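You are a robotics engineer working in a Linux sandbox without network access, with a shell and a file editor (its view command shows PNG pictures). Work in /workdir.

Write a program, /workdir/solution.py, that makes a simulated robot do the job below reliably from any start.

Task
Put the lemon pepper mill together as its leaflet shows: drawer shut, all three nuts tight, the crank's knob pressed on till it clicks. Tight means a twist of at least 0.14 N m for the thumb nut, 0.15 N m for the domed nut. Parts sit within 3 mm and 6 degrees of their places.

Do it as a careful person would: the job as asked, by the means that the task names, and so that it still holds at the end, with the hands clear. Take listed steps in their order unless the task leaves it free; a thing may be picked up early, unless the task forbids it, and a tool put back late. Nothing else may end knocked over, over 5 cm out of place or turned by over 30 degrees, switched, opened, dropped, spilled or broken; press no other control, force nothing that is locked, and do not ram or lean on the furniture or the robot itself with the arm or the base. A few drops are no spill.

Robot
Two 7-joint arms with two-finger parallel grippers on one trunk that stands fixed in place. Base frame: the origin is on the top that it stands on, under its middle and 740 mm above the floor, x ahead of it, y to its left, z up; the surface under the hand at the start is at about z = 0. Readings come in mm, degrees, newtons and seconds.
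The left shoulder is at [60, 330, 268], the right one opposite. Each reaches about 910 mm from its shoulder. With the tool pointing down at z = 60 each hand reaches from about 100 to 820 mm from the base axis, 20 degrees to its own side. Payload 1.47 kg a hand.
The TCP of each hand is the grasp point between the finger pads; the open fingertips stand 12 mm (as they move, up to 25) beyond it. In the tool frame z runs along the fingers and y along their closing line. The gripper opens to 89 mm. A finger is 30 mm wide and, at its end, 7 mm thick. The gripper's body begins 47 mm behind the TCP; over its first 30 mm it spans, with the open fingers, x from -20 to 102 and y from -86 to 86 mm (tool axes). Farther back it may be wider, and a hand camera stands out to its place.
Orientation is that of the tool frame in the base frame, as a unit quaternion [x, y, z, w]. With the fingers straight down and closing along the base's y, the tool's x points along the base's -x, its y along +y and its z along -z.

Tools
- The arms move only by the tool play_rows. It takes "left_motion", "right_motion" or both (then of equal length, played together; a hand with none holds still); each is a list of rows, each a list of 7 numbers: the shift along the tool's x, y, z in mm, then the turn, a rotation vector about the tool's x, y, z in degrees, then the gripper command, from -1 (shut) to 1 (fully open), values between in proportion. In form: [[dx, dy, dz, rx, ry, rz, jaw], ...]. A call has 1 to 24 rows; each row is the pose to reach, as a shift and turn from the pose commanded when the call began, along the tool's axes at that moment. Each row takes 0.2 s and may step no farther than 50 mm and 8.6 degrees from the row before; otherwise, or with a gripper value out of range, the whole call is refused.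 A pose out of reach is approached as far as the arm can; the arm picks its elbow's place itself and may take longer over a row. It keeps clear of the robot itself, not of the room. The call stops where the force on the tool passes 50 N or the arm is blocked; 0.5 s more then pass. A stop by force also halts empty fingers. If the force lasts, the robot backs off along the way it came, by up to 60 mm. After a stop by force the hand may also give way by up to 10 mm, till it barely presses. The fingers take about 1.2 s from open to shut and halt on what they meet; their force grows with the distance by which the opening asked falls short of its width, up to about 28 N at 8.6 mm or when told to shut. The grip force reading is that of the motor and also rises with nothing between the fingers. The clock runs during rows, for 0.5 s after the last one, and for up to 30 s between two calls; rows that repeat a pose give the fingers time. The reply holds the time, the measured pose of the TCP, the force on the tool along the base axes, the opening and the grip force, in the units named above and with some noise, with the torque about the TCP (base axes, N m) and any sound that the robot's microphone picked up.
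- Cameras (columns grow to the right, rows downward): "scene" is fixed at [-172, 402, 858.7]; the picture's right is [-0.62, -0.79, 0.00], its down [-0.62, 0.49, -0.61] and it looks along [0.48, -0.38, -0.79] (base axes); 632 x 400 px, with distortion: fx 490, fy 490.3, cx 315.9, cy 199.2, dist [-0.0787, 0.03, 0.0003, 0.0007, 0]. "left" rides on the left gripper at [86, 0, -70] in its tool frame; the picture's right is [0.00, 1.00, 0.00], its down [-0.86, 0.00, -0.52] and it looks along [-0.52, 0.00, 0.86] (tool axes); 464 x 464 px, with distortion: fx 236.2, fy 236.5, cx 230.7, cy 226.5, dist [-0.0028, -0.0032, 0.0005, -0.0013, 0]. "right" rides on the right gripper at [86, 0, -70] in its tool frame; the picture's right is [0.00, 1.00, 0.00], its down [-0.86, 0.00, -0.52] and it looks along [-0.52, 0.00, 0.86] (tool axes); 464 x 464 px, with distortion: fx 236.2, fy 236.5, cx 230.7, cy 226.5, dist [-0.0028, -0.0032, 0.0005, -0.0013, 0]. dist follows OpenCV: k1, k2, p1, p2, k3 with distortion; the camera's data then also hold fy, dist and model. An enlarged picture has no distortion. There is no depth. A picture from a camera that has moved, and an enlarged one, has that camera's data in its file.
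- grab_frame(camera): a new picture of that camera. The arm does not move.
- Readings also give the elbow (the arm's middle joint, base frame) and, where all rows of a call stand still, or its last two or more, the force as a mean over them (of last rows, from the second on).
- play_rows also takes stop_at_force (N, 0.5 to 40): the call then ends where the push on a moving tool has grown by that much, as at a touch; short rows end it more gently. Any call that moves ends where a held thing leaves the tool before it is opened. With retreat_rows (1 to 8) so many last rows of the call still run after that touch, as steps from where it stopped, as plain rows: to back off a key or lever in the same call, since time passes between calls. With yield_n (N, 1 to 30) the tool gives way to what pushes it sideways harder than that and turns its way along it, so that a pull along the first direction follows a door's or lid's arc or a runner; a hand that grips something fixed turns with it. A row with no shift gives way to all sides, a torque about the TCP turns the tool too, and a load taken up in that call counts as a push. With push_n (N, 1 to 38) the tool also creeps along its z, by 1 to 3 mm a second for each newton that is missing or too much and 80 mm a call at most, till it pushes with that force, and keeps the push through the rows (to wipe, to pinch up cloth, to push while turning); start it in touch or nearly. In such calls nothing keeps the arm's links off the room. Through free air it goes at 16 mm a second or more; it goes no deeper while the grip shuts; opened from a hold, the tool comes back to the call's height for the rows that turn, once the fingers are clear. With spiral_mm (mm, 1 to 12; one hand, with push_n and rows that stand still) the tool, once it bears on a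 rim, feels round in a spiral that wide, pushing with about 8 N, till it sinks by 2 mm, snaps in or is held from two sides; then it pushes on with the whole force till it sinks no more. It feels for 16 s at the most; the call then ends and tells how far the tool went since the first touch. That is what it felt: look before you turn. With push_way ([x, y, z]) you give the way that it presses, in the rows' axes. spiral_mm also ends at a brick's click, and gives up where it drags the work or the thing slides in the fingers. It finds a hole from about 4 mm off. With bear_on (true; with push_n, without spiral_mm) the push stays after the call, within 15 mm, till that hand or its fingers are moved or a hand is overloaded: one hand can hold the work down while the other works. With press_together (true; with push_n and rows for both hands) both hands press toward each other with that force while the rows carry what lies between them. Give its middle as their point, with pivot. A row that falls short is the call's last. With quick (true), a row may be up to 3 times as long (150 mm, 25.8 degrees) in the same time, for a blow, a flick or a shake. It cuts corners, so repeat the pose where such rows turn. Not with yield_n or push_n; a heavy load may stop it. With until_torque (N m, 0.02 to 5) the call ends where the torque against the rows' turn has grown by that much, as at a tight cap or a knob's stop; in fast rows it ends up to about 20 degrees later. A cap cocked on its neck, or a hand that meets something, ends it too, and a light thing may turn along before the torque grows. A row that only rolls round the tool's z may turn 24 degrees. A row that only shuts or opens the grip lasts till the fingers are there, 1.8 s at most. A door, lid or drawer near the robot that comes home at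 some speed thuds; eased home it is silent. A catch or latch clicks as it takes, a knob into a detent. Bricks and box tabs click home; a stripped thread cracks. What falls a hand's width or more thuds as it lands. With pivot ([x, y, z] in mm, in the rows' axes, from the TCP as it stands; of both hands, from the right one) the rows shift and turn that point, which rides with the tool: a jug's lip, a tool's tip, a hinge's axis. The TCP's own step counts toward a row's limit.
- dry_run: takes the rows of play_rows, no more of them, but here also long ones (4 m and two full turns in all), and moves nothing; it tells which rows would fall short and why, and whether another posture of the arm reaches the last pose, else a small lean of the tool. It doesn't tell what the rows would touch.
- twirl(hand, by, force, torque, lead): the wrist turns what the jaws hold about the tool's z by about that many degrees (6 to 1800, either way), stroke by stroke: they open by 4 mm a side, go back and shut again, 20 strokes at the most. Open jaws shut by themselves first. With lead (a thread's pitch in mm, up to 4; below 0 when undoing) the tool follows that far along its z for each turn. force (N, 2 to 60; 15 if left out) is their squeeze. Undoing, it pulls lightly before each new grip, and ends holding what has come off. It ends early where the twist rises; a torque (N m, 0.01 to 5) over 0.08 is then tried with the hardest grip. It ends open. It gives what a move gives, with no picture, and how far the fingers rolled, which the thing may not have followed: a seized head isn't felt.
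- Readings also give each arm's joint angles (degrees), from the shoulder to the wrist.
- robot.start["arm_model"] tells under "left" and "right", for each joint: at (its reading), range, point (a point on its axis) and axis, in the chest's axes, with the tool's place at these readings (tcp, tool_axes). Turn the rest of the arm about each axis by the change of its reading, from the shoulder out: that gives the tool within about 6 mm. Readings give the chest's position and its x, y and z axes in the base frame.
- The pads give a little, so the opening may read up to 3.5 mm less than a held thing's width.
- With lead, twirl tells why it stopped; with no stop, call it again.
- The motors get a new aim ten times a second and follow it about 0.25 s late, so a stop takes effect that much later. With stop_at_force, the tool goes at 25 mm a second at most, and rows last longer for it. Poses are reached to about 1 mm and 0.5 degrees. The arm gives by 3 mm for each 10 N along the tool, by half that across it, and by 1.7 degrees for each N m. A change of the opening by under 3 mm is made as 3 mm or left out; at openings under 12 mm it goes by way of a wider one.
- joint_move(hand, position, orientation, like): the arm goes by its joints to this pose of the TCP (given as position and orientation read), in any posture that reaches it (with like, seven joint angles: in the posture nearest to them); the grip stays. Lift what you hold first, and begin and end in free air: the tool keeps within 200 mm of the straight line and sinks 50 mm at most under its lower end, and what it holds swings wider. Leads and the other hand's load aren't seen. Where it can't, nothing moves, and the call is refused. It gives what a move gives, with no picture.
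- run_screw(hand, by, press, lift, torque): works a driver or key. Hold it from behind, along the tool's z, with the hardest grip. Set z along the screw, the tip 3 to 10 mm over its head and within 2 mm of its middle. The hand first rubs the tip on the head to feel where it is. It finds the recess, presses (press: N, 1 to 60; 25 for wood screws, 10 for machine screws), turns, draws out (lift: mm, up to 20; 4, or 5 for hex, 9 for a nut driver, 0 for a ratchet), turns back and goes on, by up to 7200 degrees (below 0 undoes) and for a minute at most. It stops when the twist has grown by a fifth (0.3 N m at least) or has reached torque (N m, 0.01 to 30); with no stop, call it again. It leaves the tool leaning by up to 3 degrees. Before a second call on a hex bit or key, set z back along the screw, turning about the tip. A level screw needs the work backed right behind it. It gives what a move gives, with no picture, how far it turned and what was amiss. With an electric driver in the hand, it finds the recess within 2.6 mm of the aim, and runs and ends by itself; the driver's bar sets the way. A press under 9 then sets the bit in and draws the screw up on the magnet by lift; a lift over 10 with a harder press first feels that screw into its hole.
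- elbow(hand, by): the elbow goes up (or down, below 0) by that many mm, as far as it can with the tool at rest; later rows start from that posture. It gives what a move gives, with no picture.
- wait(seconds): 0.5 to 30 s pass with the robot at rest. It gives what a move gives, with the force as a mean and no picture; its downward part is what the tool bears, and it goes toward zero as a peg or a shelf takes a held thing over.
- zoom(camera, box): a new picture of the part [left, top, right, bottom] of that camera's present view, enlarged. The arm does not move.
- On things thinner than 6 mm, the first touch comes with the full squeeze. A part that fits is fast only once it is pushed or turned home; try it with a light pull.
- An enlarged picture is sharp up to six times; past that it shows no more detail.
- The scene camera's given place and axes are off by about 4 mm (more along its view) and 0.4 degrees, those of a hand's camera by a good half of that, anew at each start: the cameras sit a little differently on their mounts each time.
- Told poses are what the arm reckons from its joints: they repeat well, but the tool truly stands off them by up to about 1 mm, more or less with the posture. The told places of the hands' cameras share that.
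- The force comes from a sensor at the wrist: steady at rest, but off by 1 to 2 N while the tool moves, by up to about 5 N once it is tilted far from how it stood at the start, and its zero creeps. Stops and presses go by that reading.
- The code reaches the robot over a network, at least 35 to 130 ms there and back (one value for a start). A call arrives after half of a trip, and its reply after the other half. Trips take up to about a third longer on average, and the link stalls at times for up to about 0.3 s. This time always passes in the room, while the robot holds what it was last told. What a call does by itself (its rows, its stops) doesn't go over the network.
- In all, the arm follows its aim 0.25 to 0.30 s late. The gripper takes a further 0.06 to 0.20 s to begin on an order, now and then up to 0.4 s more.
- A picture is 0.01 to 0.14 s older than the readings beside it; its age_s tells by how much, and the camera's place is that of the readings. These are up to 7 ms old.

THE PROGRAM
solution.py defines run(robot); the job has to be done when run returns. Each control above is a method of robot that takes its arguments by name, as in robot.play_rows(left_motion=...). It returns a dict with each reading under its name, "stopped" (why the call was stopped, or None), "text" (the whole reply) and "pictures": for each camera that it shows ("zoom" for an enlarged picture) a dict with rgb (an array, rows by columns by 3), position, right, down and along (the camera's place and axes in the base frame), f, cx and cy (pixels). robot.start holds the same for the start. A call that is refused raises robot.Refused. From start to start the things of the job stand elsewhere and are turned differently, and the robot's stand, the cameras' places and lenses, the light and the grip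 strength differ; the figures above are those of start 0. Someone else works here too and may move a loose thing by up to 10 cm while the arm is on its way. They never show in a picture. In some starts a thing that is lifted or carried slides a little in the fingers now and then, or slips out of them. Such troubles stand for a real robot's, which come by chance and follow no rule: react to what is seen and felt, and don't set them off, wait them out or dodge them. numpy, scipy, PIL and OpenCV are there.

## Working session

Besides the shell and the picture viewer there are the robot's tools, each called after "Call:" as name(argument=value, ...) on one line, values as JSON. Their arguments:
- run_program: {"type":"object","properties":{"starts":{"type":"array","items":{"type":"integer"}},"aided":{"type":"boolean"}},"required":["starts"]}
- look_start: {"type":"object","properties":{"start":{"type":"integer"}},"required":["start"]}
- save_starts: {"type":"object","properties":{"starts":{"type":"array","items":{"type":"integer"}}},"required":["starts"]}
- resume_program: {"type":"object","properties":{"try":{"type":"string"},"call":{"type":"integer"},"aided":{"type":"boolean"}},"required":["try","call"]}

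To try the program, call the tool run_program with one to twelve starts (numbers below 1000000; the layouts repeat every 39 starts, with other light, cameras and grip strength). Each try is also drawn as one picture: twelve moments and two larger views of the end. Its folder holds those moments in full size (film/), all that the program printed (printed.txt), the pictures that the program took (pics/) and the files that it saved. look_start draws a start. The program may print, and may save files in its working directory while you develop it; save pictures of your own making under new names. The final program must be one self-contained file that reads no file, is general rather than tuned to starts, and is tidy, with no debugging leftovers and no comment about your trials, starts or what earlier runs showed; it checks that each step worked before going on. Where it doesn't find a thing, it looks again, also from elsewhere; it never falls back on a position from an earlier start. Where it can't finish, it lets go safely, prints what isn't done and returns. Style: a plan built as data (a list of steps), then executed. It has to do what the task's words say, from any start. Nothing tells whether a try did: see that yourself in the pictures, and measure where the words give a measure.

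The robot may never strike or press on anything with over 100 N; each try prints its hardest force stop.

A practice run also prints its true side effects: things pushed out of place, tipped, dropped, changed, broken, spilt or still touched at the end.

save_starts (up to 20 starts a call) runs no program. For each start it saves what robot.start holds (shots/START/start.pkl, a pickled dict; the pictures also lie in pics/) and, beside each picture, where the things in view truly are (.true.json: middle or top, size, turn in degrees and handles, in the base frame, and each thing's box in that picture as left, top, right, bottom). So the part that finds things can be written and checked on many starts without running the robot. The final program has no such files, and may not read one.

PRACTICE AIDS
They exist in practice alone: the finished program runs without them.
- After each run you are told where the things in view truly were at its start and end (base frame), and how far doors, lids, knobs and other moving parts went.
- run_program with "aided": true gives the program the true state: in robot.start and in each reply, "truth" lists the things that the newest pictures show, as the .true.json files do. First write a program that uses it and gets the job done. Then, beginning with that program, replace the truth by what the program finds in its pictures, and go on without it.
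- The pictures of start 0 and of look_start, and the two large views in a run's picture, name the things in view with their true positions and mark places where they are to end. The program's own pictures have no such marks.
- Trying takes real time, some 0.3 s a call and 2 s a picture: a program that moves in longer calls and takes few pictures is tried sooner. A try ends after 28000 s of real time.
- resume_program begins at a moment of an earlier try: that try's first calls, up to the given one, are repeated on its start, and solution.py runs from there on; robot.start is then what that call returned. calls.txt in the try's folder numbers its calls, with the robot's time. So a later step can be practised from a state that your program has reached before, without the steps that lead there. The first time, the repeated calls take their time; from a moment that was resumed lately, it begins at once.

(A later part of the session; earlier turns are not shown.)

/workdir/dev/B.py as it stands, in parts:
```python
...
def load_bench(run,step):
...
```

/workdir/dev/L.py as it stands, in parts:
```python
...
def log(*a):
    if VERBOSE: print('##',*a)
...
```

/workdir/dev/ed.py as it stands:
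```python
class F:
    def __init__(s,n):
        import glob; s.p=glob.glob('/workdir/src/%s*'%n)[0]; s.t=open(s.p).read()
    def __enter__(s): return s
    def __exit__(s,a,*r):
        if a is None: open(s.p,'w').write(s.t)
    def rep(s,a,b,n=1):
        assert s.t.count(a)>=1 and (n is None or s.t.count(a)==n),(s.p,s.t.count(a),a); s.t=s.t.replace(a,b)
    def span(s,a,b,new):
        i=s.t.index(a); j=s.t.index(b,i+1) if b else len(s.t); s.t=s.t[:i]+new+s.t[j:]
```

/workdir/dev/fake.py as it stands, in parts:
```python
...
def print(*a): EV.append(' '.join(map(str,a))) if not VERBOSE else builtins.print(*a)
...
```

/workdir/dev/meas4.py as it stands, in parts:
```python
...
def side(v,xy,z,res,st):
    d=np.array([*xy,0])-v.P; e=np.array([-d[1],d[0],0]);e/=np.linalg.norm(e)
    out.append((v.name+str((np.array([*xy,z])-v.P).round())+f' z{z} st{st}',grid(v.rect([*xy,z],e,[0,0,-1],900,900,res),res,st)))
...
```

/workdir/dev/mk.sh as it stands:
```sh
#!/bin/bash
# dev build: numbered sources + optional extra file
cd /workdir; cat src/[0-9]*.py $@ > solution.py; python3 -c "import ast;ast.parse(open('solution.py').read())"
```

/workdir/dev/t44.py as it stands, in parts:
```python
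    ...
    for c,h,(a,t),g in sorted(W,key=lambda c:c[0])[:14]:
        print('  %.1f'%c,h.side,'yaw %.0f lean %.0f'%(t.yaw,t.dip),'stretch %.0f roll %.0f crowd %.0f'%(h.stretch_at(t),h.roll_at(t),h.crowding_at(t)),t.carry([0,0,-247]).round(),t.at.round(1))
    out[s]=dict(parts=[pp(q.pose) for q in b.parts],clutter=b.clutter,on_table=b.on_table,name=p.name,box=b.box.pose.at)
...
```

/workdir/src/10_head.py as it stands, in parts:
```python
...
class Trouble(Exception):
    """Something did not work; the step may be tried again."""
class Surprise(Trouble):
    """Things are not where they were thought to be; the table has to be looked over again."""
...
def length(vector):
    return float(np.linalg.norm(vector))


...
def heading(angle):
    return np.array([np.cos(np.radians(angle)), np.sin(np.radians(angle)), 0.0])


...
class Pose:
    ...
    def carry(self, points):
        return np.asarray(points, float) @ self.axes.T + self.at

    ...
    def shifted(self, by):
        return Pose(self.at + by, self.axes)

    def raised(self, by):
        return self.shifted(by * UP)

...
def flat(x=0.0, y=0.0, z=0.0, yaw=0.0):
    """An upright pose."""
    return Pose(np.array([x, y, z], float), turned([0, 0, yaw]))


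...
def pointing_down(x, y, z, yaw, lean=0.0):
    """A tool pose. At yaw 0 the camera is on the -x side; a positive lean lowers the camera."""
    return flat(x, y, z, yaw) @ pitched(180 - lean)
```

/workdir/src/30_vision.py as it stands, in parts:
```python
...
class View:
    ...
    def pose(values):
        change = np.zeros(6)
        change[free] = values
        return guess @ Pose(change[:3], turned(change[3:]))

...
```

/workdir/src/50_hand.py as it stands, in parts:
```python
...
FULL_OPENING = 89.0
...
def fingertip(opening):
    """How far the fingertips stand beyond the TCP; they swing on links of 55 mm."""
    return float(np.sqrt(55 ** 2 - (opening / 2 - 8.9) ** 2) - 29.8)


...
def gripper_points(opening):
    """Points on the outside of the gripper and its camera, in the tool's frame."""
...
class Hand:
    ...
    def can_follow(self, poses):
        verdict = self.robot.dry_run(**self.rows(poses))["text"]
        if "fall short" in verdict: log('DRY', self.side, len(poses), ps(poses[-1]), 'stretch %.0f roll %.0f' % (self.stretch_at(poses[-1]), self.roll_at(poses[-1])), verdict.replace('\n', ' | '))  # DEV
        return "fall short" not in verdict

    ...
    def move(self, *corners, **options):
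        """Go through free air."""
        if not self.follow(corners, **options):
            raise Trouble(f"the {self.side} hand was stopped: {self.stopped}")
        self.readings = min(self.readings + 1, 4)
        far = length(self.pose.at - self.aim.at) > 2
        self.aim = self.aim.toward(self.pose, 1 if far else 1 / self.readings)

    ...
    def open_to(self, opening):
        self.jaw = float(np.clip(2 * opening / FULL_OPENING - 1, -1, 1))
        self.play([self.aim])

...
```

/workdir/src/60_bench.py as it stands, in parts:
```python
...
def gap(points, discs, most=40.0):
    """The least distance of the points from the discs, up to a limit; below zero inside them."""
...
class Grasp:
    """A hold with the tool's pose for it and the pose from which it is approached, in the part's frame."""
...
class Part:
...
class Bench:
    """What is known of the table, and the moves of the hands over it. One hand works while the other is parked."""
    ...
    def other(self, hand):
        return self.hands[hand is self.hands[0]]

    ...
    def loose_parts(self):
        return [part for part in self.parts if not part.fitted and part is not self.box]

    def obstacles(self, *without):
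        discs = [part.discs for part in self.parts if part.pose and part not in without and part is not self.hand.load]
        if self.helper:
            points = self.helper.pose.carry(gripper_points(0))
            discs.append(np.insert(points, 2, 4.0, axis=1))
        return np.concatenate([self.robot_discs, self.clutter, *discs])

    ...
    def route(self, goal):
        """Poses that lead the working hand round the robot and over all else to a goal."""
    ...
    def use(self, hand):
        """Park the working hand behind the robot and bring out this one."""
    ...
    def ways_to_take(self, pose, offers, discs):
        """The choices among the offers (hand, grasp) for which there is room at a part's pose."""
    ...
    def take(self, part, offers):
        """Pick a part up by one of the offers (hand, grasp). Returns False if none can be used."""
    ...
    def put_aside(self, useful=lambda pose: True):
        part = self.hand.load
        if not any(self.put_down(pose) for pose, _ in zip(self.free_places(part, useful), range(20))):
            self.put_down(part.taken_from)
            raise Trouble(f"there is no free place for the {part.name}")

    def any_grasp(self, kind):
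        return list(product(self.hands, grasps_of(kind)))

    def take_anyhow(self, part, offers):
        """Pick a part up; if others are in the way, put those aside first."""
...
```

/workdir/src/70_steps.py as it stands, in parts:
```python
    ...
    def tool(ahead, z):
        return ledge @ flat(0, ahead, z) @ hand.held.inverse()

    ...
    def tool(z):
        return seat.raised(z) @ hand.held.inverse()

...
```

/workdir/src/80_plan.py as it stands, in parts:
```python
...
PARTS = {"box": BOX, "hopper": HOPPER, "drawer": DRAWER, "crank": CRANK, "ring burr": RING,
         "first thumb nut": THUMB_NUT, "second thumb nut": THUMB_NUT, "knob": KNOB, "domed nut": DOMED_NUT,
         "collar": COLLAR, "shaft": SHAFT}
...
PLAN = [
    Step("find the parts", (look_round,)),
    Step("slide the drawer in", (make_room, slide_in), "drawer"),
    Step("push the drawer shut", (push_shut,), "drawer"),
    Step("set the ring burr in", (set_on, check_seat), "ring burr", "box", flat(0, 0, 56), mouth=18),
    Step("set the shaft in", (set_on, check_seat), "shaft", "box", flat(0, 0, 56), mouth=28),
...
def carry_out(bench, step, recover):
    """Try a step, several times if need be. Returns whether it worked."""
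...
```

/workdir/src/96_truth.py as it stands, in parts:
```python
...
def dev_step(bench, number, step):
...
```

```bash
cd /workdir && cp old/src_0327/20_parts.py src/20_parts.py && cd dev && python3 - <<'EOF'
from ed import F
with F('60') as f:
    f.rep('''def way_back(hand):''', '''@cache
def side_grasps(kind):
    """Grasps of a turned part from the side. The fingers are wide open, since so they may come nearest to the robot."""
    hold = [*kind.other_holds, kind.hold][0]
    hold = replace(hold, spare=FULL_OPENING - hold.width, tips=max(hold.tips, 6))
    tools = [pointing_down(0, 0, hold.tips, yaw, -55) @ flat(10, 0, -fingertip(hold.width)) for yaw in range(0, 360, 5)]
    return [Grasp(hold, tool, tool.raised(30), 0.0) for tool in tools] if kind.profile else []


def way_back(hand):''')
    f.rep('''        """Pick a part up; if others are in the way, put those aside first."""
        if self.take(part, offers):
            return
''', '''        """Pick a part up. If others are in the way, put those aside first; if all else fails, take it from the side."""
        def ways(*without):
            return len(self.ways_to_take(part.pose, offers, self.obstacles(part, *without)))

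        if self.take(part, offers):
            return
''')
    f.rep('''            if self.ways_to_take(part.pose, offers, self.obstacles(part, other)) and self.take(other, self.any_grasp(other.kind)):
''', '''            if ways(other) > ways() and self.take(other, self.any_grasp(other.kind)):
''')
    f.rep('''        raise Trouble(f"no hand can get at the {part.name}")

    def take_as_offered''', '''        self.hand.open_to(FULL_OPENING)
        if not self.take(part, list(product(self.hands, side_grasps(part.kind)))):
            raise Surprise(f"no hand can get at the {part.name}")

    def take_as_offered''')
EOF
cd /workdir; cat > dev/t46.py <<'EOF'
exec(open('/workdir/dev/B.py').read())
for run in ('057_start413','057_start38'):
    b=load_bench(run,1); S=b.robot_discs[-4:]
    part=min(b.loose_parts(), key=lambda p: min(length((p.pose.at - h.shoulder)[:2]) for h in b.hands))
    W=sorted(b.ways_to_take(part.pose,list(product(b.hands,side_grasps(part.kind))),b.obstacles(part)),key=lambda c:c[0])
    for c,h,(a,t),g in W:
        print(run,'%.1f'%c,h.side,'yaw %.0f'%t.yaw,t.at.round(1),'foot %.1f'%gap(t.carry(gripper_points(89)),S,99),'room %.1f'%gap(t.carry(gripper_points(89)),b.obstacles(part)),'low %.1f %.1f'%(t.carry(gripper_points(89))[:,2].min(),t.carry(gripper_points(20))[:,2].min()))
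EOF
python3 dev/t46.py
cat > /tmp/drv.py <<'EOF'

def run(robot):
    bench = Bench(robot, [Part(name, kind) for name, kind in PARTS.items()])
    carry_out(bench, PLAN[0], bench.recover)
    dev_step(bench, 1, PLAN[1])
    part = min(bench.loose_parts(), key=lambda p: min(length((p.pose.at - h.shoulder)[:2]) for h in bench.hands))
    W = sorted(bench.ways_to_take(part.pose, list(product(bench.hands, side_grasps(part.kind))), bench.obstacles(part)), key=lambda c: c[0])
    for hand in bench.hands:
        for c, h, (a, t), g in [w for w in W if w[1] is hand][:8]:
            bench.use(hand)
            ok = [hand.can_follow(bench.route(a) + [t.shifted(-d * heading(t.yaw))]) for d in (-3, 0, 3)]
            log('WAY', ok, '%.1f' % c, h.side, 'yaw %.0f lean %.0f' % (t.yaw, t.dip))
    try:
        bench.take_anyhow(part, bench.any_grasp(part.kind)); bench.put_aside(); print('moved', part.name, part.pose.at)
    except Trouble as t:
        print(t)
        try:
            if bench.hand.load:
                bench.hand.move(bench.hand.aim @ flat(z=-30), stride=40); bench.put_aside(); print('moved late', part.pose.at)
        except Trouble as t:
            print(t)
EOF
dev/mk.sh /tmp/drv.py
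```

```text
057_start413 4.5 left yaw 35 [ 162.2 -313.    28.6] foot 17.5 room 12.3 low 8.6 1.1
057_start413 4.5 left yaw 40 [ 161.4 -311.9   28.6] foot 13.8 room 12.1 low 8.6 1.1
057_start413 5.2 left yaw 45 [ 160.5 -311.    28.6] foot 10.4 room 10.4 low 8.6 1.1
057_start413 7.3 left yaw 50 [ 159.6 -310.1   28.6] foot 7.1 room 7.1 low 8.6 1.1
057_start413 7.4 left yaw 30 [ 162.9 -314.1   28.6] foot 20.7 room 7.3 low 8.6 1.1
057_start413 18.8 left yaw 55 [ 158.6 -309.3   28.6] foot 2.7 room 2.7 low 8.6 1.1
```

Call:
run_program(starts=[413,62,23], aided=true)

```text
start 413: the program ran to its end; ended at 374 s after 267 calls; force stops 0; side effects: none; picture: runs/058_start413/film.png
truly, at the start (base frame, mm): mill box middle [342.0, -38.0, 44.0], turned -118.0 degrees; mill drawer middle [171.0, 208.0, 20.0], turned -120.0 degrees; ring burr middle [326.0, 318.0, 14.0], turned -178.0 degrees; burr shaft middle [384.0, 321.0, 46.0], turned 86.0 degrees; copper hopper middle [350.0, 180.0, 18.0], turned 171.0 degrees; setting collar middle [232.0, -221.0, 7.0], turned 105.0 degrees; crank middle [143.0, -18.0, 12.0], turned 158.0 degrees; thumb nut middle [150.0, -321.0, 8.0], turned 111.0 degrees; thumb nut middle [352.0, 99.0, 8.0], turned 169.0 degrees; domed nut middle [286.0, -172.0, 10.0], turned -153.0 degrees; crank knob middle [162.0, -143.0, 17.0], turned -155.0 degrees; leaflet middle [560.0, 111.0, 133.0], turned -90.0 degrees
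truly, at the end (base frame, mm): mill box middle [342.0, -38.0, 44.0], turned -118.0 degrees; mill drawer middle [109.0, 193.0, 20.0], turned -117.0 degrees; ring burr middle [326.0, 318.0, 14.0], turned -178.0 degrees; burr shaft middle [384.0, 321.0, 46.0], turned 86.0 degrees; copper hopper middle [350.0, 180.0, 18.0], turned 171.0 degrees; setting collar middle [232.0, -221.0, 7.0], turned 105.0 degrees; crank middle [143.0, -18.0, 12.0], turned 158.0 degrees; thumb nut middle [150.0, -321.0, 8.0], turned 111.0 degrees; thumb nut middle [352.0, 99.0, 8.0], turned 169.0 degrees; domed nut middle [286.0, -172.0, 10.0], turned -153.0 degrees; crank knob middle [162.0, -143.0, 17.0], turned -155.0 degrees
Trying to find the parts: the drawer is nowhere to be seen.
no hand can get at the second thumb nut

start 62: the program ran to its end; ended at 197 s after 149 calls; force stops 0; side effects: none; picture: runs/058_start62/film.png
truly, at the start (base frame, mm): mill box middle [342.0, -38.0, 44.0], turned -118.0 degrees; mill drawer middle [171.0, 209.0, 20.0], turned -120.0 degrees; ring burr middle [326.0, 318.0, 14.0], turned -178.0 degrees; burr shaft middle [383.0, 321.0, 46.0], turned 86.0 degrees; copper hopper middle [350.0, 180.0, 18.0], turned 171.0 degrees; setting collar middle [232.0, -221.0, 7.0], turned 105.0 degrees; crank middle [143.0, -18.0, 12.0], turned 158.0 degrees; thumb nut middle [150.0, -321.0, 8.0], turned 111.0 degrees; thumb nut middle [352.0, 99.0, 8.0], turned 169.0 degrees; domed nut middle [286.0, -172.0, 10.0], turned -153.0 degrees; crank knob middle [162.0, -143.0, 17.0], turned -155.0 degrees; leaflet middle [560.0, 112.0, 133.0], turned -90.0 degrees; juice glass middle [300.0, -360.0, 31.0], turned -90.0 degrees
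truly, at the end (base frame, mm): mill box middle [342.0, -38.0, 44.0], turned -118.0 degrees; mill drawer middle [171.0, 209.0, 20.0], turned -120.0 degrees; ring burr middle [326.0, 318.0, 14.0], turned -178.0 degrees; burr shaft middle [383.0, 321.0, 46.0], turned 86.0 degrees; copper hopper middle [350.0, 180.0, 18.0], turned 171.0 degrees; setting collar middle [232.0, -221.0, 7.0], turned 105.0 degrees; crank middle [143.0, -18.0, 12.0], turned 158.0 degrees; thumb nut middle [150.0, -321.0, 8.0], turned 111.0 degrees; thumb nut middle [352.0, 99.0, 8.0], turned 169.0 degrees; domed nut middle [286.0, -172.0, 10.0], turned -153.0 degrees; crank knob middle [162.0, -143.0, 17.0], turned -155.0 degrees
no hand can get at the second thumb nut

start 23: the program ran to its end; ended at 227 s after 169 calls; force stops 0; side effects: none; picture: runs/058_start23/film.png
truly, at the start (base frame, mm): mill box middle [342.0, -38.0, 44.0], turned -118.0 degrees; mill drawer middle [171.0, 208.0, 20.0], turned -120.0 degrees; ring burr middle [326.0, 318.0, 14.0], turned -178.0 degrees; burr shaft middle [384.0, 321.0, 46.0], turned 86.0 degrees; copper hopper middle [350.0, 180.0, 18.0], turned 171.0 degrees; setting collar middle [232.0, -221.0, 7.0], turned 105.0 degrees; crank middle [143.0, -18.0, 12.0], turned 158.0 degrees; thumb nut middle [150.0, -321.0, 8.0], turned 111.0 degrees; thumb nut middle [352.0, 99.0, 8.0], turned 169.0 degrees; domed nut middle [286.0, -172.0, 10.0], turned -153.0 degrees; crank knob middle [162.0, -143.0, 17.0], turned -155.0 degrees; leaflet middle [560.0, 111.0, 133.0], turned -90.0 degrees; juice glass middle [300.0, -360.0, 31.0], turned -90.0 degrees; large cone middle [210.0, -410.0, 28.0], turned -90.0 degrees
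truly, at the end (base frame, mm): mill box middle [342.0, -38.0, 44.0], turned -118.0 degrees; mill drawer middle [171.0, 208.0, 20.0], turned -120.0 degrees; ring burr middle [326.0, 318.0, 14.0], turned -178.0 degrees; burr shaft middle [384.0, 321.0, 46.0], turned 86.0 degrees; copper hopper middle [350.0, 180.0, 18.0], turned 171.0 degrees; setting collar middle [232.0, -221.0, 7.0], turned 105.0 degrees; crank middle [143.0, -18.0, 12.0], turned 158.0 degrees; thumb nut middle [150.0, -321.0, 8.0], turned 111.0 degrees; thumb nut middle [352.0, 99.0, 8.0], turned 169.0 degrees; domed nut middle [286.0, -172.0, 10.0], turned -153.0 degrees; crank knob middle [162.0, -143.0, 17.0], turned -155.0 degrees
no hand can get at the second thumb nut
```

```bash
cd /workdir; for s in 413 62 23; do echo == $s; grep -E 'WAY|DRY|take' runs/058_start$s/trace.txt | cut -c1-260 | head -24; done
```

```text
== 413
t: 23.1 r swing<use<survey<take_stock [ 127.7 -704.1  400.8] yaw 100.0 F [0.5 0.3 0.2] T [-0.05  0.08  0.  ] w 88.9 j [-77 -17  -2 106  -1  91   1] 
t: 25.9 r swing<use<survey<take_stock [ 370.5 -443.7  399.8] yaw 160.0 F [ 0.  -0.2  0. ] T [0.03 0.01 0.01] w 88.9 j [-20 -27   0 114   0  92   0] 
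t: 27.6 r open_to<survey<take_stock<look_round [ 369.5 -443.2  399.3] yaw 160.0 F [ 0.2  0.3 -0.1] T [-0.05  0.02  0.  ] w 88.9 j [-20 -27   0 114   0  92   0] 
t: 30.5 r rest<overview<survey<take_stock [ 364.8 -384.2  349.9] yaw 169.8 F [ 0.2 -0.4  0.1] T [0.06 0.03 0.  ] w 88.9 j [-15 -33   4 126   2  86  -2] 
t: 34.9 r rest<overview<survey<take_stock [ 482.4 -175.9  349.9] yaw -160.1 F [0.4 0.6 0.2] T [-0.08  0.07  0.  ] w 88.9 j [ -1  -6  20 103   2  82  -2] 
t: 38.4 r rest<overview<survey<take_stock [ 305.1 -158.4  350. ] yaw -145.0 F [0.4 0.4 0.1] T [-0.06  0.07  0.01] w 88.9 j [  8 -37  18 128  11  88 -12] 
t: 42.5 r rest<overview<survey<take_stock [413.7  23.5 349.9] yaw -135.2 F [0.2 0.6 0.1] T [-0.09  0.03  0.01] w 88.9 j [12  6 35 91 -3 84  3] 
t: 47.4 r rest<overview<survey<take_stock [135.2 -50.8 349.6] yaw -105.1 F [ 0.1  0.6 -0.1] T [-0.08  0.02  0.  ] w 88.9 j [ 30 -44  29 128  20  92 -23] 
t: 59.9 l swing<use<survey<take_stock [125.8 704.3 400. ] yaw -99.8 F [ 0.   0.3 -0.2] T [-0.05  0.01  0.  ] w 88.9 j [-78 -17  -2 106   0  91   1] 
t: 62.0 l swing<use<survey<take_stock [369.3 442.8 399.9] yaw -160.0 F [-0.7  0.3 -0.3] T [-0.04 -0.09 -0.01] w 88.9 j [-19 -27  -1 114   0  93   0] 
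t: 62.9 l open_to<survey<take_stock<look_round [369.4 443.5 399.7] yaw -159.9 F [-0.5 -0.1 -0.2] T [ 0.01 -0.06 -0.01] w 88.9 j [-19 -27  -1 114   0  93   0] 
t: 68.4 l rest<overview<survey<take_stock [  2.  654.8 350.2] yaw -80.0 F [-0.4  0.2  0. ] T [-0.02 -0.04  0.  ] w 88.9 j [-53 -36 -33 123 -19  89  20] 
t: 72.4 l rest<overview<survey<take_stock [209.8 589.9 349.6] yaw -120.0 F [-0.3  0.2 -0.3] T [-0.03 -0.04  0.  ] w 88.9 j [-35 -37 -17 128 -10  88  11] 
t: 77.3 l rest<overview<survey<take_stock [369.  772.2 349.3] yaw -125.2 F [-0.3  0.  -0.1] T [ 0.01 -0.03  0.  ] w 88.9 j [-34  14 -25  81   6  86  -4] 
t: 81.8 l rest<overview<survey<take_stock [474.7 550.5 349.7] yaw -151.8 F [-0.6  0.2 -0.2] T [-0.03 -0.07  0.  ] w 88.9 j [-17  -2 -11  99  -1  83   1] 
t: 86.0 l rest<overview<survey<take_stock [349.1 408.  350.1] yaw -164.9 F [-0.3  0.1 -0.1] T [-0.01 -0.03  0.  ] w 88.9 j [-11 -35  -3 128  -2  87   2] 
t: 90.0 l rest<overview<survey<take_stock [498.  291.8 350.2] yaw 174.8 F [-0.4  0.1 -0.1] T [-0.01 -0.06  0.  ] w 88.9 j [ -2  -7   6 105   1  83  -1] 
t: 94.7 l rest<overview<survey<take_stock [332.7 202.6 350. ] yaw 155.0 F [-0.4  0.   0. ] T [ 0.01 -0.05  0.  ] w 88.9 j [  9 -35  11 127   6  87  -7] 
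t: 99.5 l rest<overview<survey<take_stock [444.8  60.7 350.4] yaw 145.1 F [-0.3  0.4 -0.1] T [-0.05 -0.04  0.  ] w 88.9 j [12 -2 22 99  1 83  0] 
t: 104.4 l rest<overview<survey<take_stock [169.2  61.6 350.2] yaw 112.0 F [-0.3  0.   0.1] T [ 0.01 -0.05  0.  ] w 88.9 j [ 30 -42  25 128  16  91 -19] 
t: 113.9 l rest<calibrate<take_stock<look_round [338.7 -35.8 160.5] yaw -122.5 F [-0.4  0.  -0.1] T [ 0.   -0.05  0.  ] w 88.9 j [-19  10  74 125 -12  53 119] 
t: 118.7 l rest<calibrate<take_stock<look_round [318.8 -31.4 230.1] yaw 167.5 F [0.  0.2 0. ] T [-0.02  0.    0.  ] w 88.9 j [-44  22 106 121 -23  67  60] 
t: 123.5 l rest<calibrate<take_stock<look_round [343.3 -64.9 150.2] yaw 97.3 F [-0.3  0.1  0. ] T [-0.02 -0.04  0.  ] w 88.9 j [-18  39  83 117 -44  65   2] 
t: 127.9 l rest<calibrate<take_stock<look_round [348.7 -32.5 190.1] yaw 17.6 F [-0.3  0.   0.1] T [ 0.01 -0.04  0.01] w 88.9 j [-27  53  99 118 -54  80 -72] 
== 62
t: 21.3 r swing<use<survey<take_stock [ 125.  -704.2  400.2] yaw 100.0 F [-0.3 -0.2  0.1] T [ 0.03 -0.04  0.  ] w 88.8 j [-78 -17  -2 106   0  91   0] 
t: 24.1 r swing<use<survey<take_stock [ 369.6 -443.   399.9] yaw 159.9 F [0.2 0.3 0.4] T [-0.04  0.04  0.  ] w 88.8 j [-20 -27   0 114   0  93   0] 
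t: 24.9 r open_to<survey<take_stock<look_round [ 369.6 -443.   399.9] yaw 159.9 F [-0.1  0.3  0.3] T [-0.04 -0.01  0.  ] w 88.8 j [-20 -27   0 114   0  93   0] 
t: 27.7 r rest<overview<survey<take_stock [ 365.  -384.4  350.3] yaw 170.0 F [0.2 0.  0.5] T [0.   0.03 0.  ] w 88.8 j [-15 -32   4 126   2  86  -2] 
t: 31.7 r rest<overview<survey<take_stock [ 482.6 -176.3  350.3] yaw -160.3 F [-0.2  0.2 -0.4] T [-0.04 -0.03  0.01] w 88.8 j [ -1  -6  20 103   2  83  -2] 
t: 35.0 r rest<overview<survey<take_stock [ 305.9 -159.1  349.9] yaw -145.0 F [0.1 0.  0.3] T [0.   0.01 0.  ] w 88.8 j [  8 -37  18 128  11  88 -12] 
t: 38.6 r rest<overview<survey<take_stock [413.3  23.3 349.8] yaw -135.0 F [ 0.1 -0.1 -0.4] T [0.02 0.01 0.01] w 88.8 j [12  5 35 92 -3 84  2] 
t: 43.9 r rest<overview<survey<take_stock [135.6 -49.2 349.4] yaw -105.0 F [ 0.2  0.1 -0.2] T [-0.01  0.03  0.  ] w 88.8 j [ 29 -44  29 128  20  92 -23] 
t: 55.6 l swing<use<survey<take_stock [125.1 704.3 399.9] yaw -99.9 F [-0.4  0.3  0.3] T [-0.04 -0.06  0.  ] w 88.8 j [-77 -17  -2 106  -1  91   1] 
t: 57.5 l swing<use<survey<take_stock [369.6 442.8 399.8] yaw -160.1 F [-0.1  0.3  0. ] T [-0.05 -0.01 -0.01] w 88.8 j [-19 -27   0 114   0  93   0] 
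t: 59.2 l open_to<survey<take_stock<look_round [370.4 443.  399.9] yaw -160.0 F [-0.4  0.   0.2] T [ 0.   -0.07  0.  ] w 88.8 j [-20 -26   0 114   0  93   0] 
t: 64.6 l rest<overview<survey<take_stock [  2.7 655.3 350.1] yaw -80.0 F [-0.2  0.4  0.2] T [-0.05 -0.04  0.  ] w 88.8 j [-53 -36 -33 123 -19  89  20] 
t: 68.4 l rest<overview<survey<take_stock [210.5 589.8 350. ] yaw -120.0 F [-0.2  0.7  0.1] T [-0.1  -0.03  0.  ] w 88.8 j [-36 -36 -17 127 -10  88  11] 
t: 72.8 l rest<overview<survey<take_stock [369.7 772.3 349.9] yaw -124.9 F [-0.6  0.5 -0.1] T [-0.08 -0.09  0.01] w 88.8 j [-34  14 -25  80   6  87  -4] 
t: 76.9 l rest<overview<survey<take_stock [475.1 550.7 349.3] yaw -151.6 F [-0.2  0.4  0.1] T [-0.06 -0.04  0.  ] w 88.8 j [-17  -2 -11  99  -1  82   1] 
t: 80.8 l rest<overview<survey<take_stock [349.7 408.7 349.6] yaw -164.9 F [-0.1  0.2  0. ] T [-0.02 -0.03  0.  ] w 88.8 j [-11 -35  -3 128  -2  86   2] 
t: 84.5 l rest<overview<survey<take_stock [498.6 291.7 349.8] yaw 175.1 F [-0.2  0.1  0.1] T [-0.01 -0.03  0.01] w 88.8 j [ -2  -7   6 105   1  83   0] 
t: 88.2 l rest<overview<survey<take_stock [331.6 203.7 350.1] yaw 155.0 F [-0.2  0.3  0.1] T [-0.04 -0.04  0.  ] w 88.8 j [  9 -36  11 128   6  87  -8] 
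t: 92.0 l rest<overview<survey<take_stock [444.7  60.8 350.1] yaw 145.1 F [-0.2  0.2 -0.2] T [-0.04 -0.05  0.  ] w 88.8 j [12 -2 22 99  1 83 -1] 
t: 96.4 l rest<overview<survey<take_stock [168.5  62.3 350.1] yaw 111.8 F [-0.3  0.1 -0.1] T [-0.01 -0.06  0.01] w 88.8 j [ 30 -42  25 128  16  91 -19] 
t: 105.8 l rest<calibrate<take_stock<look_round [339.5 -38.1 160.2] yaw -122.9 F [-0.3  0.1  0.1] T [-0.02 -0.06  0.01] w 88.8 j [-18  10  72 125 -12  53 119] 
t: 110.2 l rest<calibrate<take_stock<look_round [320.4 -33.4 229.9] yaw 167.4 F [-0.4 -0.1 -0.2] T [ 0.01 -0.07  0.01] w 88.8 j [-15 -11  66 121  12  64  32] 
t: 114.7 l rest<calibrate<take_stock<look_round [343.7 -68.2 150.2] yaw 97.5 F [ 0.   0.2 -0.1] T [-0.04 -0.01  0.01] w 88.8 j [ -8  21  67 119 -24  56 -11] 
t: 119.7 l rest<calibrate<take_stock<look_round [349.3 -35.4 190.1] yaw 17.1 F [-0.3 -0.2 -0.2] T [ 0.03 -0.05  0.  ] w 88.8 j [-30  32  92 120 -35  66 -85] 
== 23
t: 20.9 r swing<use<survey<take_stock [ 124.8 -704.9  399.9] yaw 99.8 F [ 0.   0.1 -0.2] T [-0.02  0.01 -0.01] w 88.8 j [-78 -17  -2 106  -1  91   1] 
t: 22.9 r swing<use<survey<take_stock [ 369.4 -442.6  400.5] yaw 160.2 F [-0.1 -0.1 -0.1] T [ 0.03 -0.03  0.  ] w 88.8 j [-19 -27  -1 114   0  93   0] 
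t: 24.6 r open_to<survey<take_stock<look_round [ 370.3 -442.9  400.1] yaw 160.0 F [-0.2 -0.1 -0.2] T [ 0.02 -0.04  0.  ] w 88.8 j [-19 -27  -1 114   0  93   0] 
t: 27.5 r rest<overview<survey<take_stock [ 365.3 -384.   349.9] yaw 169.9 F [ 0.  -0.2  0.3] T [0.03 0.   0.01] w 88.8 j [-15 -32   3 126   2  86  -2] 
t: 31.9 r rest<overview<survey<take_stock [ 482.7 -176.   349.9] yaw -160.1 F [-0.2  0.  -0.1] T [-0.01 -0.02  0.  ] w 88.8 j [ -1  -6  20 103   2  82  -2] 
t: 35.4 r rest<overview<survey<take_stock [ 305.8 -158.7  349.9] yaw -145.1 F [0.1 0.  0.3] T [0.   0.01 0.01] w 88.8 j [  7 -38  19 128  12  88 -13] 
t: 39.2 r rest<overview<survey<take_stock [414.1  23.1 349.8] yaw -135.0 F [-0.2 -0.1  0.4] T [ 0.01 -0.04  0.  ] w 88.8 j [11  6 36 91 -4 84  2] 
t: 44.0 r rest<overview<survey<take_stock [134.5 -50.  349.9] yaw -105.1 F [-0.1 -0.1 -0.1] T [ 0.01 -0.02  0.  ] w 88.8 j [ 29 -44  29 128  20  92 -24] 
t: 55.3 l swing<use<survey<take_stock [126.8 704.  400.4] yaw -100.1 F [-0.1  0.3  0.2] T [-0.04 -0.01  0.  ] w 88.8 j [-77 -17  -2 106  -1  91   1] 
t: 57.5 l swing<use<survey<take_stock [370.1 442.2 400. ] yaw -159.9 F [-0.1  0.1  0.1] T [-0.03 -0.02  0.  ] w 88.8 j [-20 -27   0 114   0  93   0] 
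t: 58.4 l open_to<survey<take_stock<look_round [370.1 442.5 399.9] yaw -160.0 F [-0.1  0.2  0.1] T [-0.04 -0.03  0.01] w 88.8 j [-20 -27   0 114   0  93   0] 
t: 63.9 l rest<overview<survey<take_stock [  2.6 654.8 350.3] yaw -80.0 F [0.4 0.2 0.2] T [-0.03  0.06 -0.01] w 88.8 j [-53 -36 -33 123 -19  89  20] 
t: 68.6 l rest<overview<survey<take_stock [209.7 590.1 349.1] yaw -119.9 F [0.  0.2 0.2] T [-0.04  0.    0.01] w 88.8 j [-36 -36 -17 128 -10  88  11] 
t: 73.2 l rest<overview<survey<take_stock [369.2 772.5 349.3] yaw -125.0 F [-0.2  0.5  0. ] T [-0.08 -0.04  0.01] w 88.8 j [-34  14 -25  81   6  86  -4] 
t: 77.5 l rest<overview<survey<take_stock [474.5 550.8 349.8] yaw -152.1 F [-0.1  0.2  0.1] T [-0.03  0.    0.  ] w 88.8 j [-17  -2 -11  99   0  83   0] 
t: 82.3 l rest<overview<survey<take_stock [349.9 407.6 349.6] yaw -164.9 F [-0.1  0.5  0.3] T [-0.08 -0.02  0.01] w 88.8 j [-11 -34  -3 128  -2  87   2] 
t: 86.2 l rest<overview<survey<take_stock [498.6 291.2 349.8] yaw 175.0 F [0.2 0.5 0. ] T [-0.08  0.02  0.01] w 88.8 j [ -2  -8   6 105   1  82  -1] 
t: 90.0 l rest<overview<survey<take_stock [331.9 203.2 350. ] yaw 154.9 F [0.1 0.4 0.1] T [-0.06  0.01  0.01] w 88.8 j [  8 -35  12 128   6  87  -8] 
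t: 93.9 l rest<overview<survey<take_stock [445.3  60.1 350.3] yaw 145.2 F [0.1 0.3 0.2] T [-0.04  0.02 -0.01] w 88.8 j [12 -2 22 98  1 83  0] 
t: 98.7 l rest<overview<survey<take_stock [168.9  61.1 350. ] yaw 111.9 F [0.  0.1 0.2] T [-0.02  0.    0.01] w 88.8 j [ 30 -42  25 128  16  91 -19] 
t: 108.0 l rest<calibrate<take_stock<look_round [338.3 -39.8 160.7] yaw -123.0 F [ 0.1  0.2 -0.1] T [-0.04  0.01  0.  ] w 88.8 j [-17  10  72 124 -12  53 119] 
t: 112.8 l rest<calibrate<take_stock<look_round [318.1 -34.7 230. ] yaw 166.9 F [0.1 0.3 0.2] T [-0.05  0.01  0.  ] w 88.8 j [-14 -11  65 121  12  64  32] 
t: 117.5 l rest<calibrate<take_stock<look_round [341.8 -69.  149.9] yaw 97.2 F [0.1 0.6 0.2] T [-0.1   0.02  0.  ] w 88.8 j [ -8  20  67 119 -23  55 -11] 
t: 122.7 l rest<calibrate<take_stock<look_round [347.9 -36.7 190.6] yaw 16.9 F [0.  0.4 0. ] T [-0.07  0.01  0.  ] w 88.8 j [-30  31  91 120 -35  66 -85] 
```

```bash
cd /workdir && for s in 413 62 23; do echo == $s; grep -E '^## (WAY|DRY|take)' runs/058_start$s/trace.txt | sed 's/hand would fall short//; s/no clear posture reaches the last pose from here//' | cut -c1-250 | head -14; done
```

```text
== 413
## DRY left 21 [ 164.17 -310.26   28.62] yaw 35.0 tilt 55.0 stretch 524 roll 82 left : row 20, 21 (row 20: the arm would meet the robot's body; short by 7.0 mm and 1.0 degrees; ; it does with the tool turned by [-9.0, 12.0, 0.0] degrees about the bas
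## DRY left 21 [ 161.71 -311.98   28.62] yaw 35.0 tilt 55.0 stretch 524 roll 82 left : row 20, 21 (row 20: the arm would meet the robot's body; short by 7.0 mm and 1.0 degrees; ; it does with the tool turned by [-1.0, 12.0, -9.0] degrees about the ba
## DRY left 21 [ 159.25 -313.7    28.62] yaw 35.0 tilt 55.0 stretch 525 roll 82 left : row 20, 21 (row 20: the arm would meet the robot's body; short by 7.0 mm and 1.0 degrees; ; it does with the tool turned by [-1.0, 12.0, -9.0] degrees about the ba
## WAY [False, False, False] 4.2 left yaw 35 lean -55
## DRY left 20 [ 163.22 -309.02   28.62] yaw 40.0 tilt 55.0 stretch 507 roll 77 left : row 19, 20 (row 19: the arm would meet the robot's body; short by 13.0 mm and 2.0 degrees; ; it does with the tool turned by [-2.0, 12.0, -9.0] degrees about the b
## DRY left 20 [ 160.92 -310.95   28.62] yaw 40.0 tilt 55.0 stretch 507 roll 77 left : row 19, 20 (row 19: the arm would meet the robot's body; short by 13.0 mm and 2.0 degrees; ; it does with the tool turned by [-2.0, 12.0, -9.0] degrees about the b
## DRY left 20 [ 158.62 -312.88   28.62] yaw 40.0 tilt 55.0 stretch 508 roll 76 left : row 19, 20 (row 19: the arm would meet the robot's body; short by 13.0 mm and 2.0 degrees; )
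## WAY [False, False, False] 4.5 left yaw 40 lean -55
## DRY left 20 [ 162.16 -307.87   28.62] yaw 45.0 tilt 55.0 stretch 491 roll 71 left : row 19, 20 (row 19: the arm would meet the robot's body; short by 18.0 mm and 2.0 degrees; ; it does with the tool turned by [6.0, 6.0, -12.0] degrees about the ba
## DRY left 20 [ 160.04 -309.99   28.62] yaw 45.0 tilt 55.0 stretch 492 roll 71 left : row 19, 20 (row 19: the arm would meet the robot's body; short by 18.0 mm and 2.0 degrees; ; it does with the tool turned by [-6.0, 24.0, -17.0] degrees about the 
## DRY left 20 [ 157.92 -312.11   28.62] yaw 45.0 tilt 55.0 stretch 493 roll 71 left : row 19, 20 (row 19: the arm would meet the robot's body; short by 18.0 mm and 2.0 degrees; ; it does with the tool turned by [-6.0, 24.0, -17.0] degrees about the 
## WAY [False, False, False] 5.1 left yaw 45 lean -55
## DRY left 20 [ 161.01 -306.82   28.62] yaw 50.0 tilt 55.0 stretch 476 roll 66 left : row 19, 20 (row 19: the arm would meet the robot's body; short by 22.0 mm and 3.0 degrees; ; it does with the tool turned by [-8.0, 23.0, -17.0] degrees about the 
## DRY left 20 [ 159.08 -309.12   28.62] yaw 50.0 tilt 55.0 stretch 477 roll 65 left : row 19, 20 (row 19: the arm would meet the robot's body; short by 22.0 mm and 3.0 degrees; ; it does with the tool turned by [-8.0, 23.0, -17.0] degrees about the 
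== 62
## DRY left 20 [ 162.75 -310.33   28.62] yaw 40.0 tilt 55.0 stretch 508 roll 77 left : row 19, 20 (row 19: the arm would meet the robot's body; short by 15.0 mm and 2.0 degrees; ; it does with the tool turned by [-2.0, 12.0, -9.0] degrees about the b
## DRY left 20 [ 160.45 -312.26   28.62] yaw 40.0 tilt 55.0 stretch 508 roll 76 left : row 19, 20 (row 19: the arm would meet the robot's body; short by 15.0 mm and 2.0 degrees; ; it does with the tool turned by [7.0, 6.0, -12.0] degrees about the ba
## DRY left 20 [ 158.15 -314.19   28.62] yaw 40.0 tilt 55.0 stretch 509 roll 76 left : row 19, 20 (row 19: the arm would meet the robot's body; short by 15.0 mm and 2.0 degrees; )
## WAY [False, False, False] 4.5 left yaw 40 lean -55
## DRY left 21 [ 163.7  -311.57   28.62] yaw 35.0 tilt 55.0 stretch 525 roll 82 left : row 20, 21 (row 20: the arm would meet the robot's body; short by 8.0 mm and 1.0 degrees; ; it does with the tool turned by [-1.0, 12.0, -9.0] degrees about the ba
## DRY left 21 [ 161.24 -313.29   28.62] yaw 35.0 tilt 55.0 stretch 525 roll 82 left : row 20, 21 (row 20: the arm would meet the robot's body; short by 8.0 mm and 1.0 degrees; ; it does with the tool turned by [-1.0, 12.0, -9.0] degrees about the ba
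## DRY left 21 [ 158.78 -315.01   28.62] yaw 35.0 tilt 55.0 stretch 526 roll 82 left : row 20, 21 (row 20: the arm would meet the robot's body; short by 8.0 mm and 1.0 degrees; ; it does with the tool turned by [-1.0, 12.0, -9.0] degrees about the ba
## WAY [False, False, False] 4.6 left yaw 35 lean -55
## DRY left 20 [ 161.69 -309.18   28.62] yaw 45.0 tilt 55.0 stretch 492 roll 71 left : row 19, 20 (row 19: the arm would meet the robot's body; short by 19.0 mm and 2.0 degrees; ; it does with the tool turned by [-6.0, 24.0, -17.0] degrees about the 
## DRY left 20 [ 159.57 -311.3    28.62] yaw 45.0 tilt 55.0 stretch 493 roll 71 left : row 19, 20 (row 19: the arm would meet the robot's body; short by 19.0 mm and 2.0 degrees; ; it does with the tool turned by [-6.0, 24.0, -17.0] degrees about the 
## DRY left 20 [ 157.45 -313.42   28.62] yaw 45.0 tilt 55.0 stretch 494 roll 71 left : row 19, 20 (row 19: the arm would meet the robot's body; short by 19.0 mm and 2.0 degrees; ; it does with the tool turned by [-6.0, 24.0, -17.0] degrees about the 
## WAY [False, False, False] 5.6 left yaw 45 lean -55
## DRY left 21 [ 164.54 -312.88   28.62] yaw 30.0 tilt 55.0 stretch 542 roll 87 left : row 20 (row 20: the arm would meet the robot's body; short by 3.0 mm and 0.0 degrees; another posture of the arm reaches the last pose)
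## DRY left 21 [ 161.94 -314.38   28.62] yaw 30.0 tilt 55.0 stretch 542 roll 87 left : row 20, 21 (row 20: the arm would meet the robot's body; short by 3.0 mm and 0.0 degrees; ; it does with the tool turned by [-8.0, 13.0, 0.0] degrees about the bas
== 23
## DRY left 21 [ 163.72 -310.07   28.62] yaw 35.0 tilt 55.0 stretch 523 roll 82 left : row 20, 21 (row 20: the arm would meet the robot's body; short by 8.0 mm and 1.0 degrees; ; it does with the tool turned by [-1.0, 12.0, -9.0] degrees about the ba
## DRY left 21 [ 161.26 -311.79   28.62] yaw 35.0 tilt 55.0 stretch 524 roll 82 left : row 20, 21 (row 20: the arm would meet the robot's body; short by 8.0 mm and 1.0 degrees; ; it does with the tool turned by [-1.0, 12.0, -9.0] degrees about the ba
## DRY left 21 [ 158.81 -313.51   28.62] yaw 35.0 tilt 55.0 stretch 524 roll 82 left : row 20, 21 (row 20: the arm would meet the robot's body; short by 8.0 mm and 1.0 degrees; ; it does with the tool turned by [-1.0, 12.0, -9.0] degrees about the ba
## WAY [False, False, False] 4.4 left yaw 35 lean -55
## DRY left 20 [ 162.77 -308.84   28.62] yaw 40.0 tilt 55.0 stretch 506 roll 77 left : row 19, 20 (row 19: the arm would meet the robot's body; short by 13.0 mm and 2.0 degrees; ; it does with the tool turned by [-2.0, 12.0, -9.0] degrees about the b
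## DRY left 20 [ 160.47 -310.76   28.62] yaw 40.0 tilt 55.0 stretch 507 roll 77 left : row 19, 20 (row 19: the arm would meet the robot's body; short by 13.0 mm and 2.0 degrees; ; it does with the tool turned by [7.0, 6.0, -12.0] degrees about the ba
## DRY left 20 [ 158.18 -312.69   28.62] yaw 40.0 tilt 55.0 stretch 508 roll 76 left : row 19, 20 (row 19: the arm would meet the robot's body; short by 13.0 mm and 2.0 degrees; )
## WAY [False, False, False] 4.6 left yaw 40 lean -55
## DRY left 20 [ 161.72 -307.69   28.62] yaw 45.0 tilt 55.0 stretch 490 roll 71 left : row 19, 20 (row 19: the arm would meet the robot's body; short by 19.0 mm and 2.0 degrees; ; it does with the tool turned by [-6.0, 24.0, -17.0] degrees about the 
## DRY left 20 [ 159.6  -309.81   28.62] yaw 45.0 tilt 55.0 stretch 491 roll 71 left : row 19, 20 (row 19: the arm would meet the robot's body; short by 19.0 mm and 2.0 degrees; ; it does with the tool turned by [-6.0, 24.0, -17.0] degrees about the 
## DRY left 20 [ 157.48 -311.93   28.62] yaw 45.0 tilt 55.0 stretch 492 roll 71 left : row 19, 20 (row 19: the arm would meet the robot's body; short by 19.0 mm and 2.0 degrees; ; it does with the tool turned by [-6.0, 24.0, -17.0] degrees about the 
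## WAY [False, False, False] 5.1 left yaw 45 lean -55
## DRY left 21 [ 161.96 -312.89   28.62] yaw 30.0 tilt 55.0 stretch 541 roll 87 left : row 21 (row 21: the arm would meet the robot's body; short by 22.0 mm and 0.0 degrees; ; it does with the tool turned by [-8.0, 13.0, 0.0] degrees about the base a
## DRY left 21 [ 159.36 -314.39   28.62] yaw 30.0 tilt 55.0 stretch 541 roll 87 left : row 21 (row 21: the arm would meet the robot's body; short by 29.0 mm and 0.0 degrees; ; it does with the tool turned by [0.0, 12.0, -9.0] degrees about the base a
```

```bash
cd /workdir && for s in 413 62 23; do grep -E '^## WAY' runs/058_start$s/trace.txt | grep -E 'yaw (2|30)'; done; cd dev && python3 - <<'EOF'
from ed import F
with F('60') as f:
    f.rep('''    hold = replace(hold, spare=FULL_OPENING - hold.width, tips=max(hold.tips, 6))
    tools = [pointing_down(0, 0, hold.tips, yaw, -55) @ flat(10, 0, -fingertip(hold.width)) for yaw in range(0, 360, 5)]
    return [Grasp(hold, tool, tool.raised(30), 0.0) for tool in tools] if kind.profile else []
''', '''    hold, grasps = replace(hold, spare=FULL_OPENING - hold.width, tips=max(hold.tips, 6)), []
    for yaw, short in product(range(0, 360, 3) if kind.profile else (), (0, 3)):
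        tool = pointing_down(*short * heading(yaw)[:2], hold.tips, yaw, -55) @ flat(10, 0, -fingertip(hold.width))
        grasps.append(Grasp(hold, tool, tool @ flat(z=-30), 3.0 * short))
    return grasps
''')
EOF
cd /workdir; python3 dev/t46.py
cat > /tmp/drv.py <<'EOF'

def run(robot):
    bench = Bench(robot, [Part(name, kind) for name, kind in PARTS.items()])
    carry_out(bench, PLAN[0], bench.recover)
    dev_step(bench, 1, PLAN[1])
    part = min(bench.loose_parts(), key=lambda p: min(length((p.pose.at - h.shoulder)[:2]) for h in bench.hands))
    try:
        bench.take_anyhow(part, bench.any_grasp(part.kind)); bench.put_aside(); print('moved', part.name, part.pose.at)
    except Trouble as t:
        print(t)
        try:
            if bench.hand.load:
                bench.hand.move(bench.hand.aim @ flat(z=-30), stride=40); bench.put_aside(); print('moved late', part.pose.at)
        except Trouble as t:
            print(t)
EOF
dev/mk.sh /tmp/drv.py
```

```text
## WAY [True, False, False] 7.5 left yaw 30 lean -55
## WAY [False, False, False] 7.5 left yaw 30 lean -55
## WAY [True, False, False] 6.3 left yaw 30 lean -55
057_start413 4.3 left yaw 36 [ 162.1 -312.8   28.6] foot 16.8 room 13.0 low 8.6 1.1
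057_start413 4.5 left yaw 39 [ 161.6 -312.1   28.6] foot 14.6 room 12.3 low 8.6 1.1
057_start413 4.6 left yaw 42 [ 161.1 -311.6   28.6] foot 12.4 room 12.0 low 8.6 1.1
057_start413 4.9 left yaw 33 [ 162.5 -313.4   28.6] foot 18.9 room 11.3 low 8.6 1.1
057_start413 5.2 left yaw 45 [ 160.5 -311.    28.6] foot 10.4 room 10.4 low 8.6 1.1
057_start413 6.0 left yaw 48 [ 160.  -310.5   28.6] foot 8.8 room 8.8 low 8.6 1.1
057_start413 7.4 left yaw 30 [ 162.9 -314.1   28.6] foot 20.7 room 7.3 low 8.6 1.1
057_start413 8.3 left yaw 51 [ 159.4 -309.9   28.6] foot 6.2 room 6.2 low 8.6 1.1
057_start413 13.3 left yaw 36 [ 164.5 -311.    28.6] foot 19.5 room 12.9 low 8.6 1.1
057_start413 13.5 left yaw 33 [ 165.  -311.8   28.6] foot 21.2 room 12.5 low 8.6 1.1
057_start413 13.6 left yaw 45 [ 162.7 -308.9   28.6] foot 12.6 room 11.9 low 8.6 1.1
057_start413 13.6 left yaw 27 [ 163.3 -314.8   28.6] foot 22.4 room 3.8 low 8.6 1.1
057_start413 13.6 left yaw 42 [ 163.3 -309.5   28.6] foot 14.8 room 11.9 low 8.6 1.1
057_start413 13.6 left yaw 39 [ 163.9 -310.3   28.6] foot 17.2 room 11.9 low 8.6 1.1
057_start413 14.1 left yaw 48 [ 162.  -308.2   28.6] foot 10.6 room 10.6 low 8.6 1.1
057_start413 14.4 left yaw 54 [ 158.8 -309.5   28.6] foot 3.5 room 3.5 low 8.6 1.1
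057_start413 14.9 left yaw 51 [ 161.3 -307.6   28.6] foot 8.9 room 8.9 low 8.6 1.1
057_start413 15.2 left yaw 30 [ 165.5 -312.6   28.6] foot 22.9 room 8.8 low 8.6 1.1
057_start413 17.1 left yaw 54 [ 160.5 -307.    28.6] foot 6.4 room 6.4 low 8.6 1.1
057_start413 20.1 left yaw 27 [ 166.  -313.4   28.6] foot 24.8 room 4.7 low 8.6 1.1
057_start413 22.8 left yaw 57 [ 159.8 -306.5   28.6] foot 3.7 room 3.7 low 8.6 1.1
```

Call:
run_program(starts=[62,23], aided=true)

```text
start 62: the program ran to its end; ended at 239 s after 166 calls; force stops 0; side effects: none; picture: runs/059_start62/film.png
truly, at the start (base frame, mm): mill box middle [342.0, -38.0, 44.0], turned -118.0 degrees; mill drawer middle [171.0, 209.0, 20.0], turned -120.0 degrees; ring burr middle [326.0, 318.0, 14.0], turned -178.0 degrees; burr shaft middle [383.0, 321.0, 46.0], turned 86.0 degrees; copper hopper middle [350.0, 180.0, 18.0], turned 171.0 degrees; setting collar middle [232.0, -221.0, 7.0], turned 105.0 degrees; crank middle [143.0, -18.0, 12.0], turned 158.0 degrees; thumb nut middle [150.0, -321.0, 8.0], turned 111.0 degrees; thumb nut middle [352.0, 99.0, 8.0], turned 169.0 degrees; domed nut middle [286.0, -172.0, 10.0], turned -153.0 degrees; crank knob middle [162.0, -143.0, 17.0], turned -155.0 degrees; leaflet middle [560.0, 112.0, 133.0], turned -90.0 degrees; juice glass middle [300.0, -360.0, 31.0], turned -90.0 degrees
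truly, at the end (base frame, mm): mill box middle [342.0, -38.0, 44.0], turned -118.0 degrees; mill drawer middle [171.0, 209.0, 20.0], turned -120.0 degrees; ring burr middle [326.0, 318.0, 14.0], turned -178.0 degrees; burr shaft middle [383.0, 321.0, 46.0], turned 86.0 degrees; copper hopper middle [350.0, 180.0, 18.0], turned 171.0 degrees; crank middle [143.0, -18.0, 12.0], turned 158.0 degrees; thumb nut middle [196.0, -302.0, 8.0], turned 135.0 degrees; thumb nut middle [352.0, 99.0, 8.0], turned 169.0 degrees; crank knob middle [162.0, -143.0, 17.0], turned -155.0 degrees; juice glass middle [300.0, -360.0, 31.0], turned -90.0 degrees; large cone middle [210.0, -410.0, 28.0], turned -90.0 degrees; drip coaster middle [190.0, -500.0, 8.0], turned -90.0 degrees; spouted juice bowl middle [338.0, -475.0, 20.0], turned -90.0 degrees; juicer base middle [281.0, -625.0, 54.0], turned -90.0 degrees
moved second thumb nut [ 195.53 -300.98    0.  ]

start 23: the program ran to its end; ended at 241 s after 163 calls; force stops 0; side effects: none; picture: runs/059_start23/film.png
truly, at the start (base frame, mm): mill box middle [342.0, -38.0, 44.0], turned -118.0 degrees; mill drawer middle [171.0, 208.0, 20.0], turned -120.0 degrees; ring burr middle [326.0, 318.0, 14.0], turned -178.0 degrees; burr shaft middle [384.0, 321.0, 46.0], turned 86.0 degrees; copper hopper middle [350.0, 180.0, 18.0], turned 171.0 degrees; setting collar middle [232.0, -221.0, 7.0], turned 105.0 degrees; crank middle [143.0, -18.0, 12.0], turned 158.0 degrees; thumb nut middle [150.0, -321.0, 8.0], turned 111.0 degrees; thumb nut middle [352.0, 99.0, 8.0], turned 169.0 degrees; domed nut middle [286.0, -172.0, 10.0], turned -153.0 degrees; crank knob middle [162.0, -143.0, 17.0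], turned -155.0 degrees; leaflet middle [560.0, 111.0, 133.0], turned -90.0 degrees; juice glass middle [300.0, -360.0, 31.0], turned -90.0 degrees; large cone middle [210.0, -410.0, 28.0], turned -90.0 degrees
truly, at the end (base frame, mm): mill box middle [342.0, -38.0, 44.0], turned -118.0 degrees; mill drawer middle [171.0, 208.0, 20.0], turned -120.0 degrees; ring burr middle [326.0, 318.0, 14.0], turned -178.0 degrees; burr shaft middle [384.0, 321.0, 46.0], turned 86.0 degrees; copper hopper middle [350.0, 180.0, 18.0], turned 171.0 degrees; crank middle [143.0, -18.0, 12.0], turned 158.0 degrees; thumb nut middle [196.0, -301.0, 8.0], turned 136.0 degrees; thumb nut middle [352.0, 99.0, 8.0], turned 169.0 degrees; domed nut middle [286.0, -172.0, 10.0], turned -153.0 degrees; crank knob middle [162.0, -143.0, 17.0], turned -155.0 degrees; juice glass middle [300.0, -360.0, 31.0], turned -90.0 degrees; large cone middle [210.0, -410.0, 28.0], turned -90.0 degrees; drip coaster middle [190.0, -500.0, 8.0], turned -90.0 degrees; spouted juice bowl middle [338.0, -475.0, 20.0], turned -90.0 degrees; juicer base middle [281.0, -625.0, 54.0], turned -90.0 degrees
moved second thumb nut [ 194.96 -300.58    0.  ]
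```

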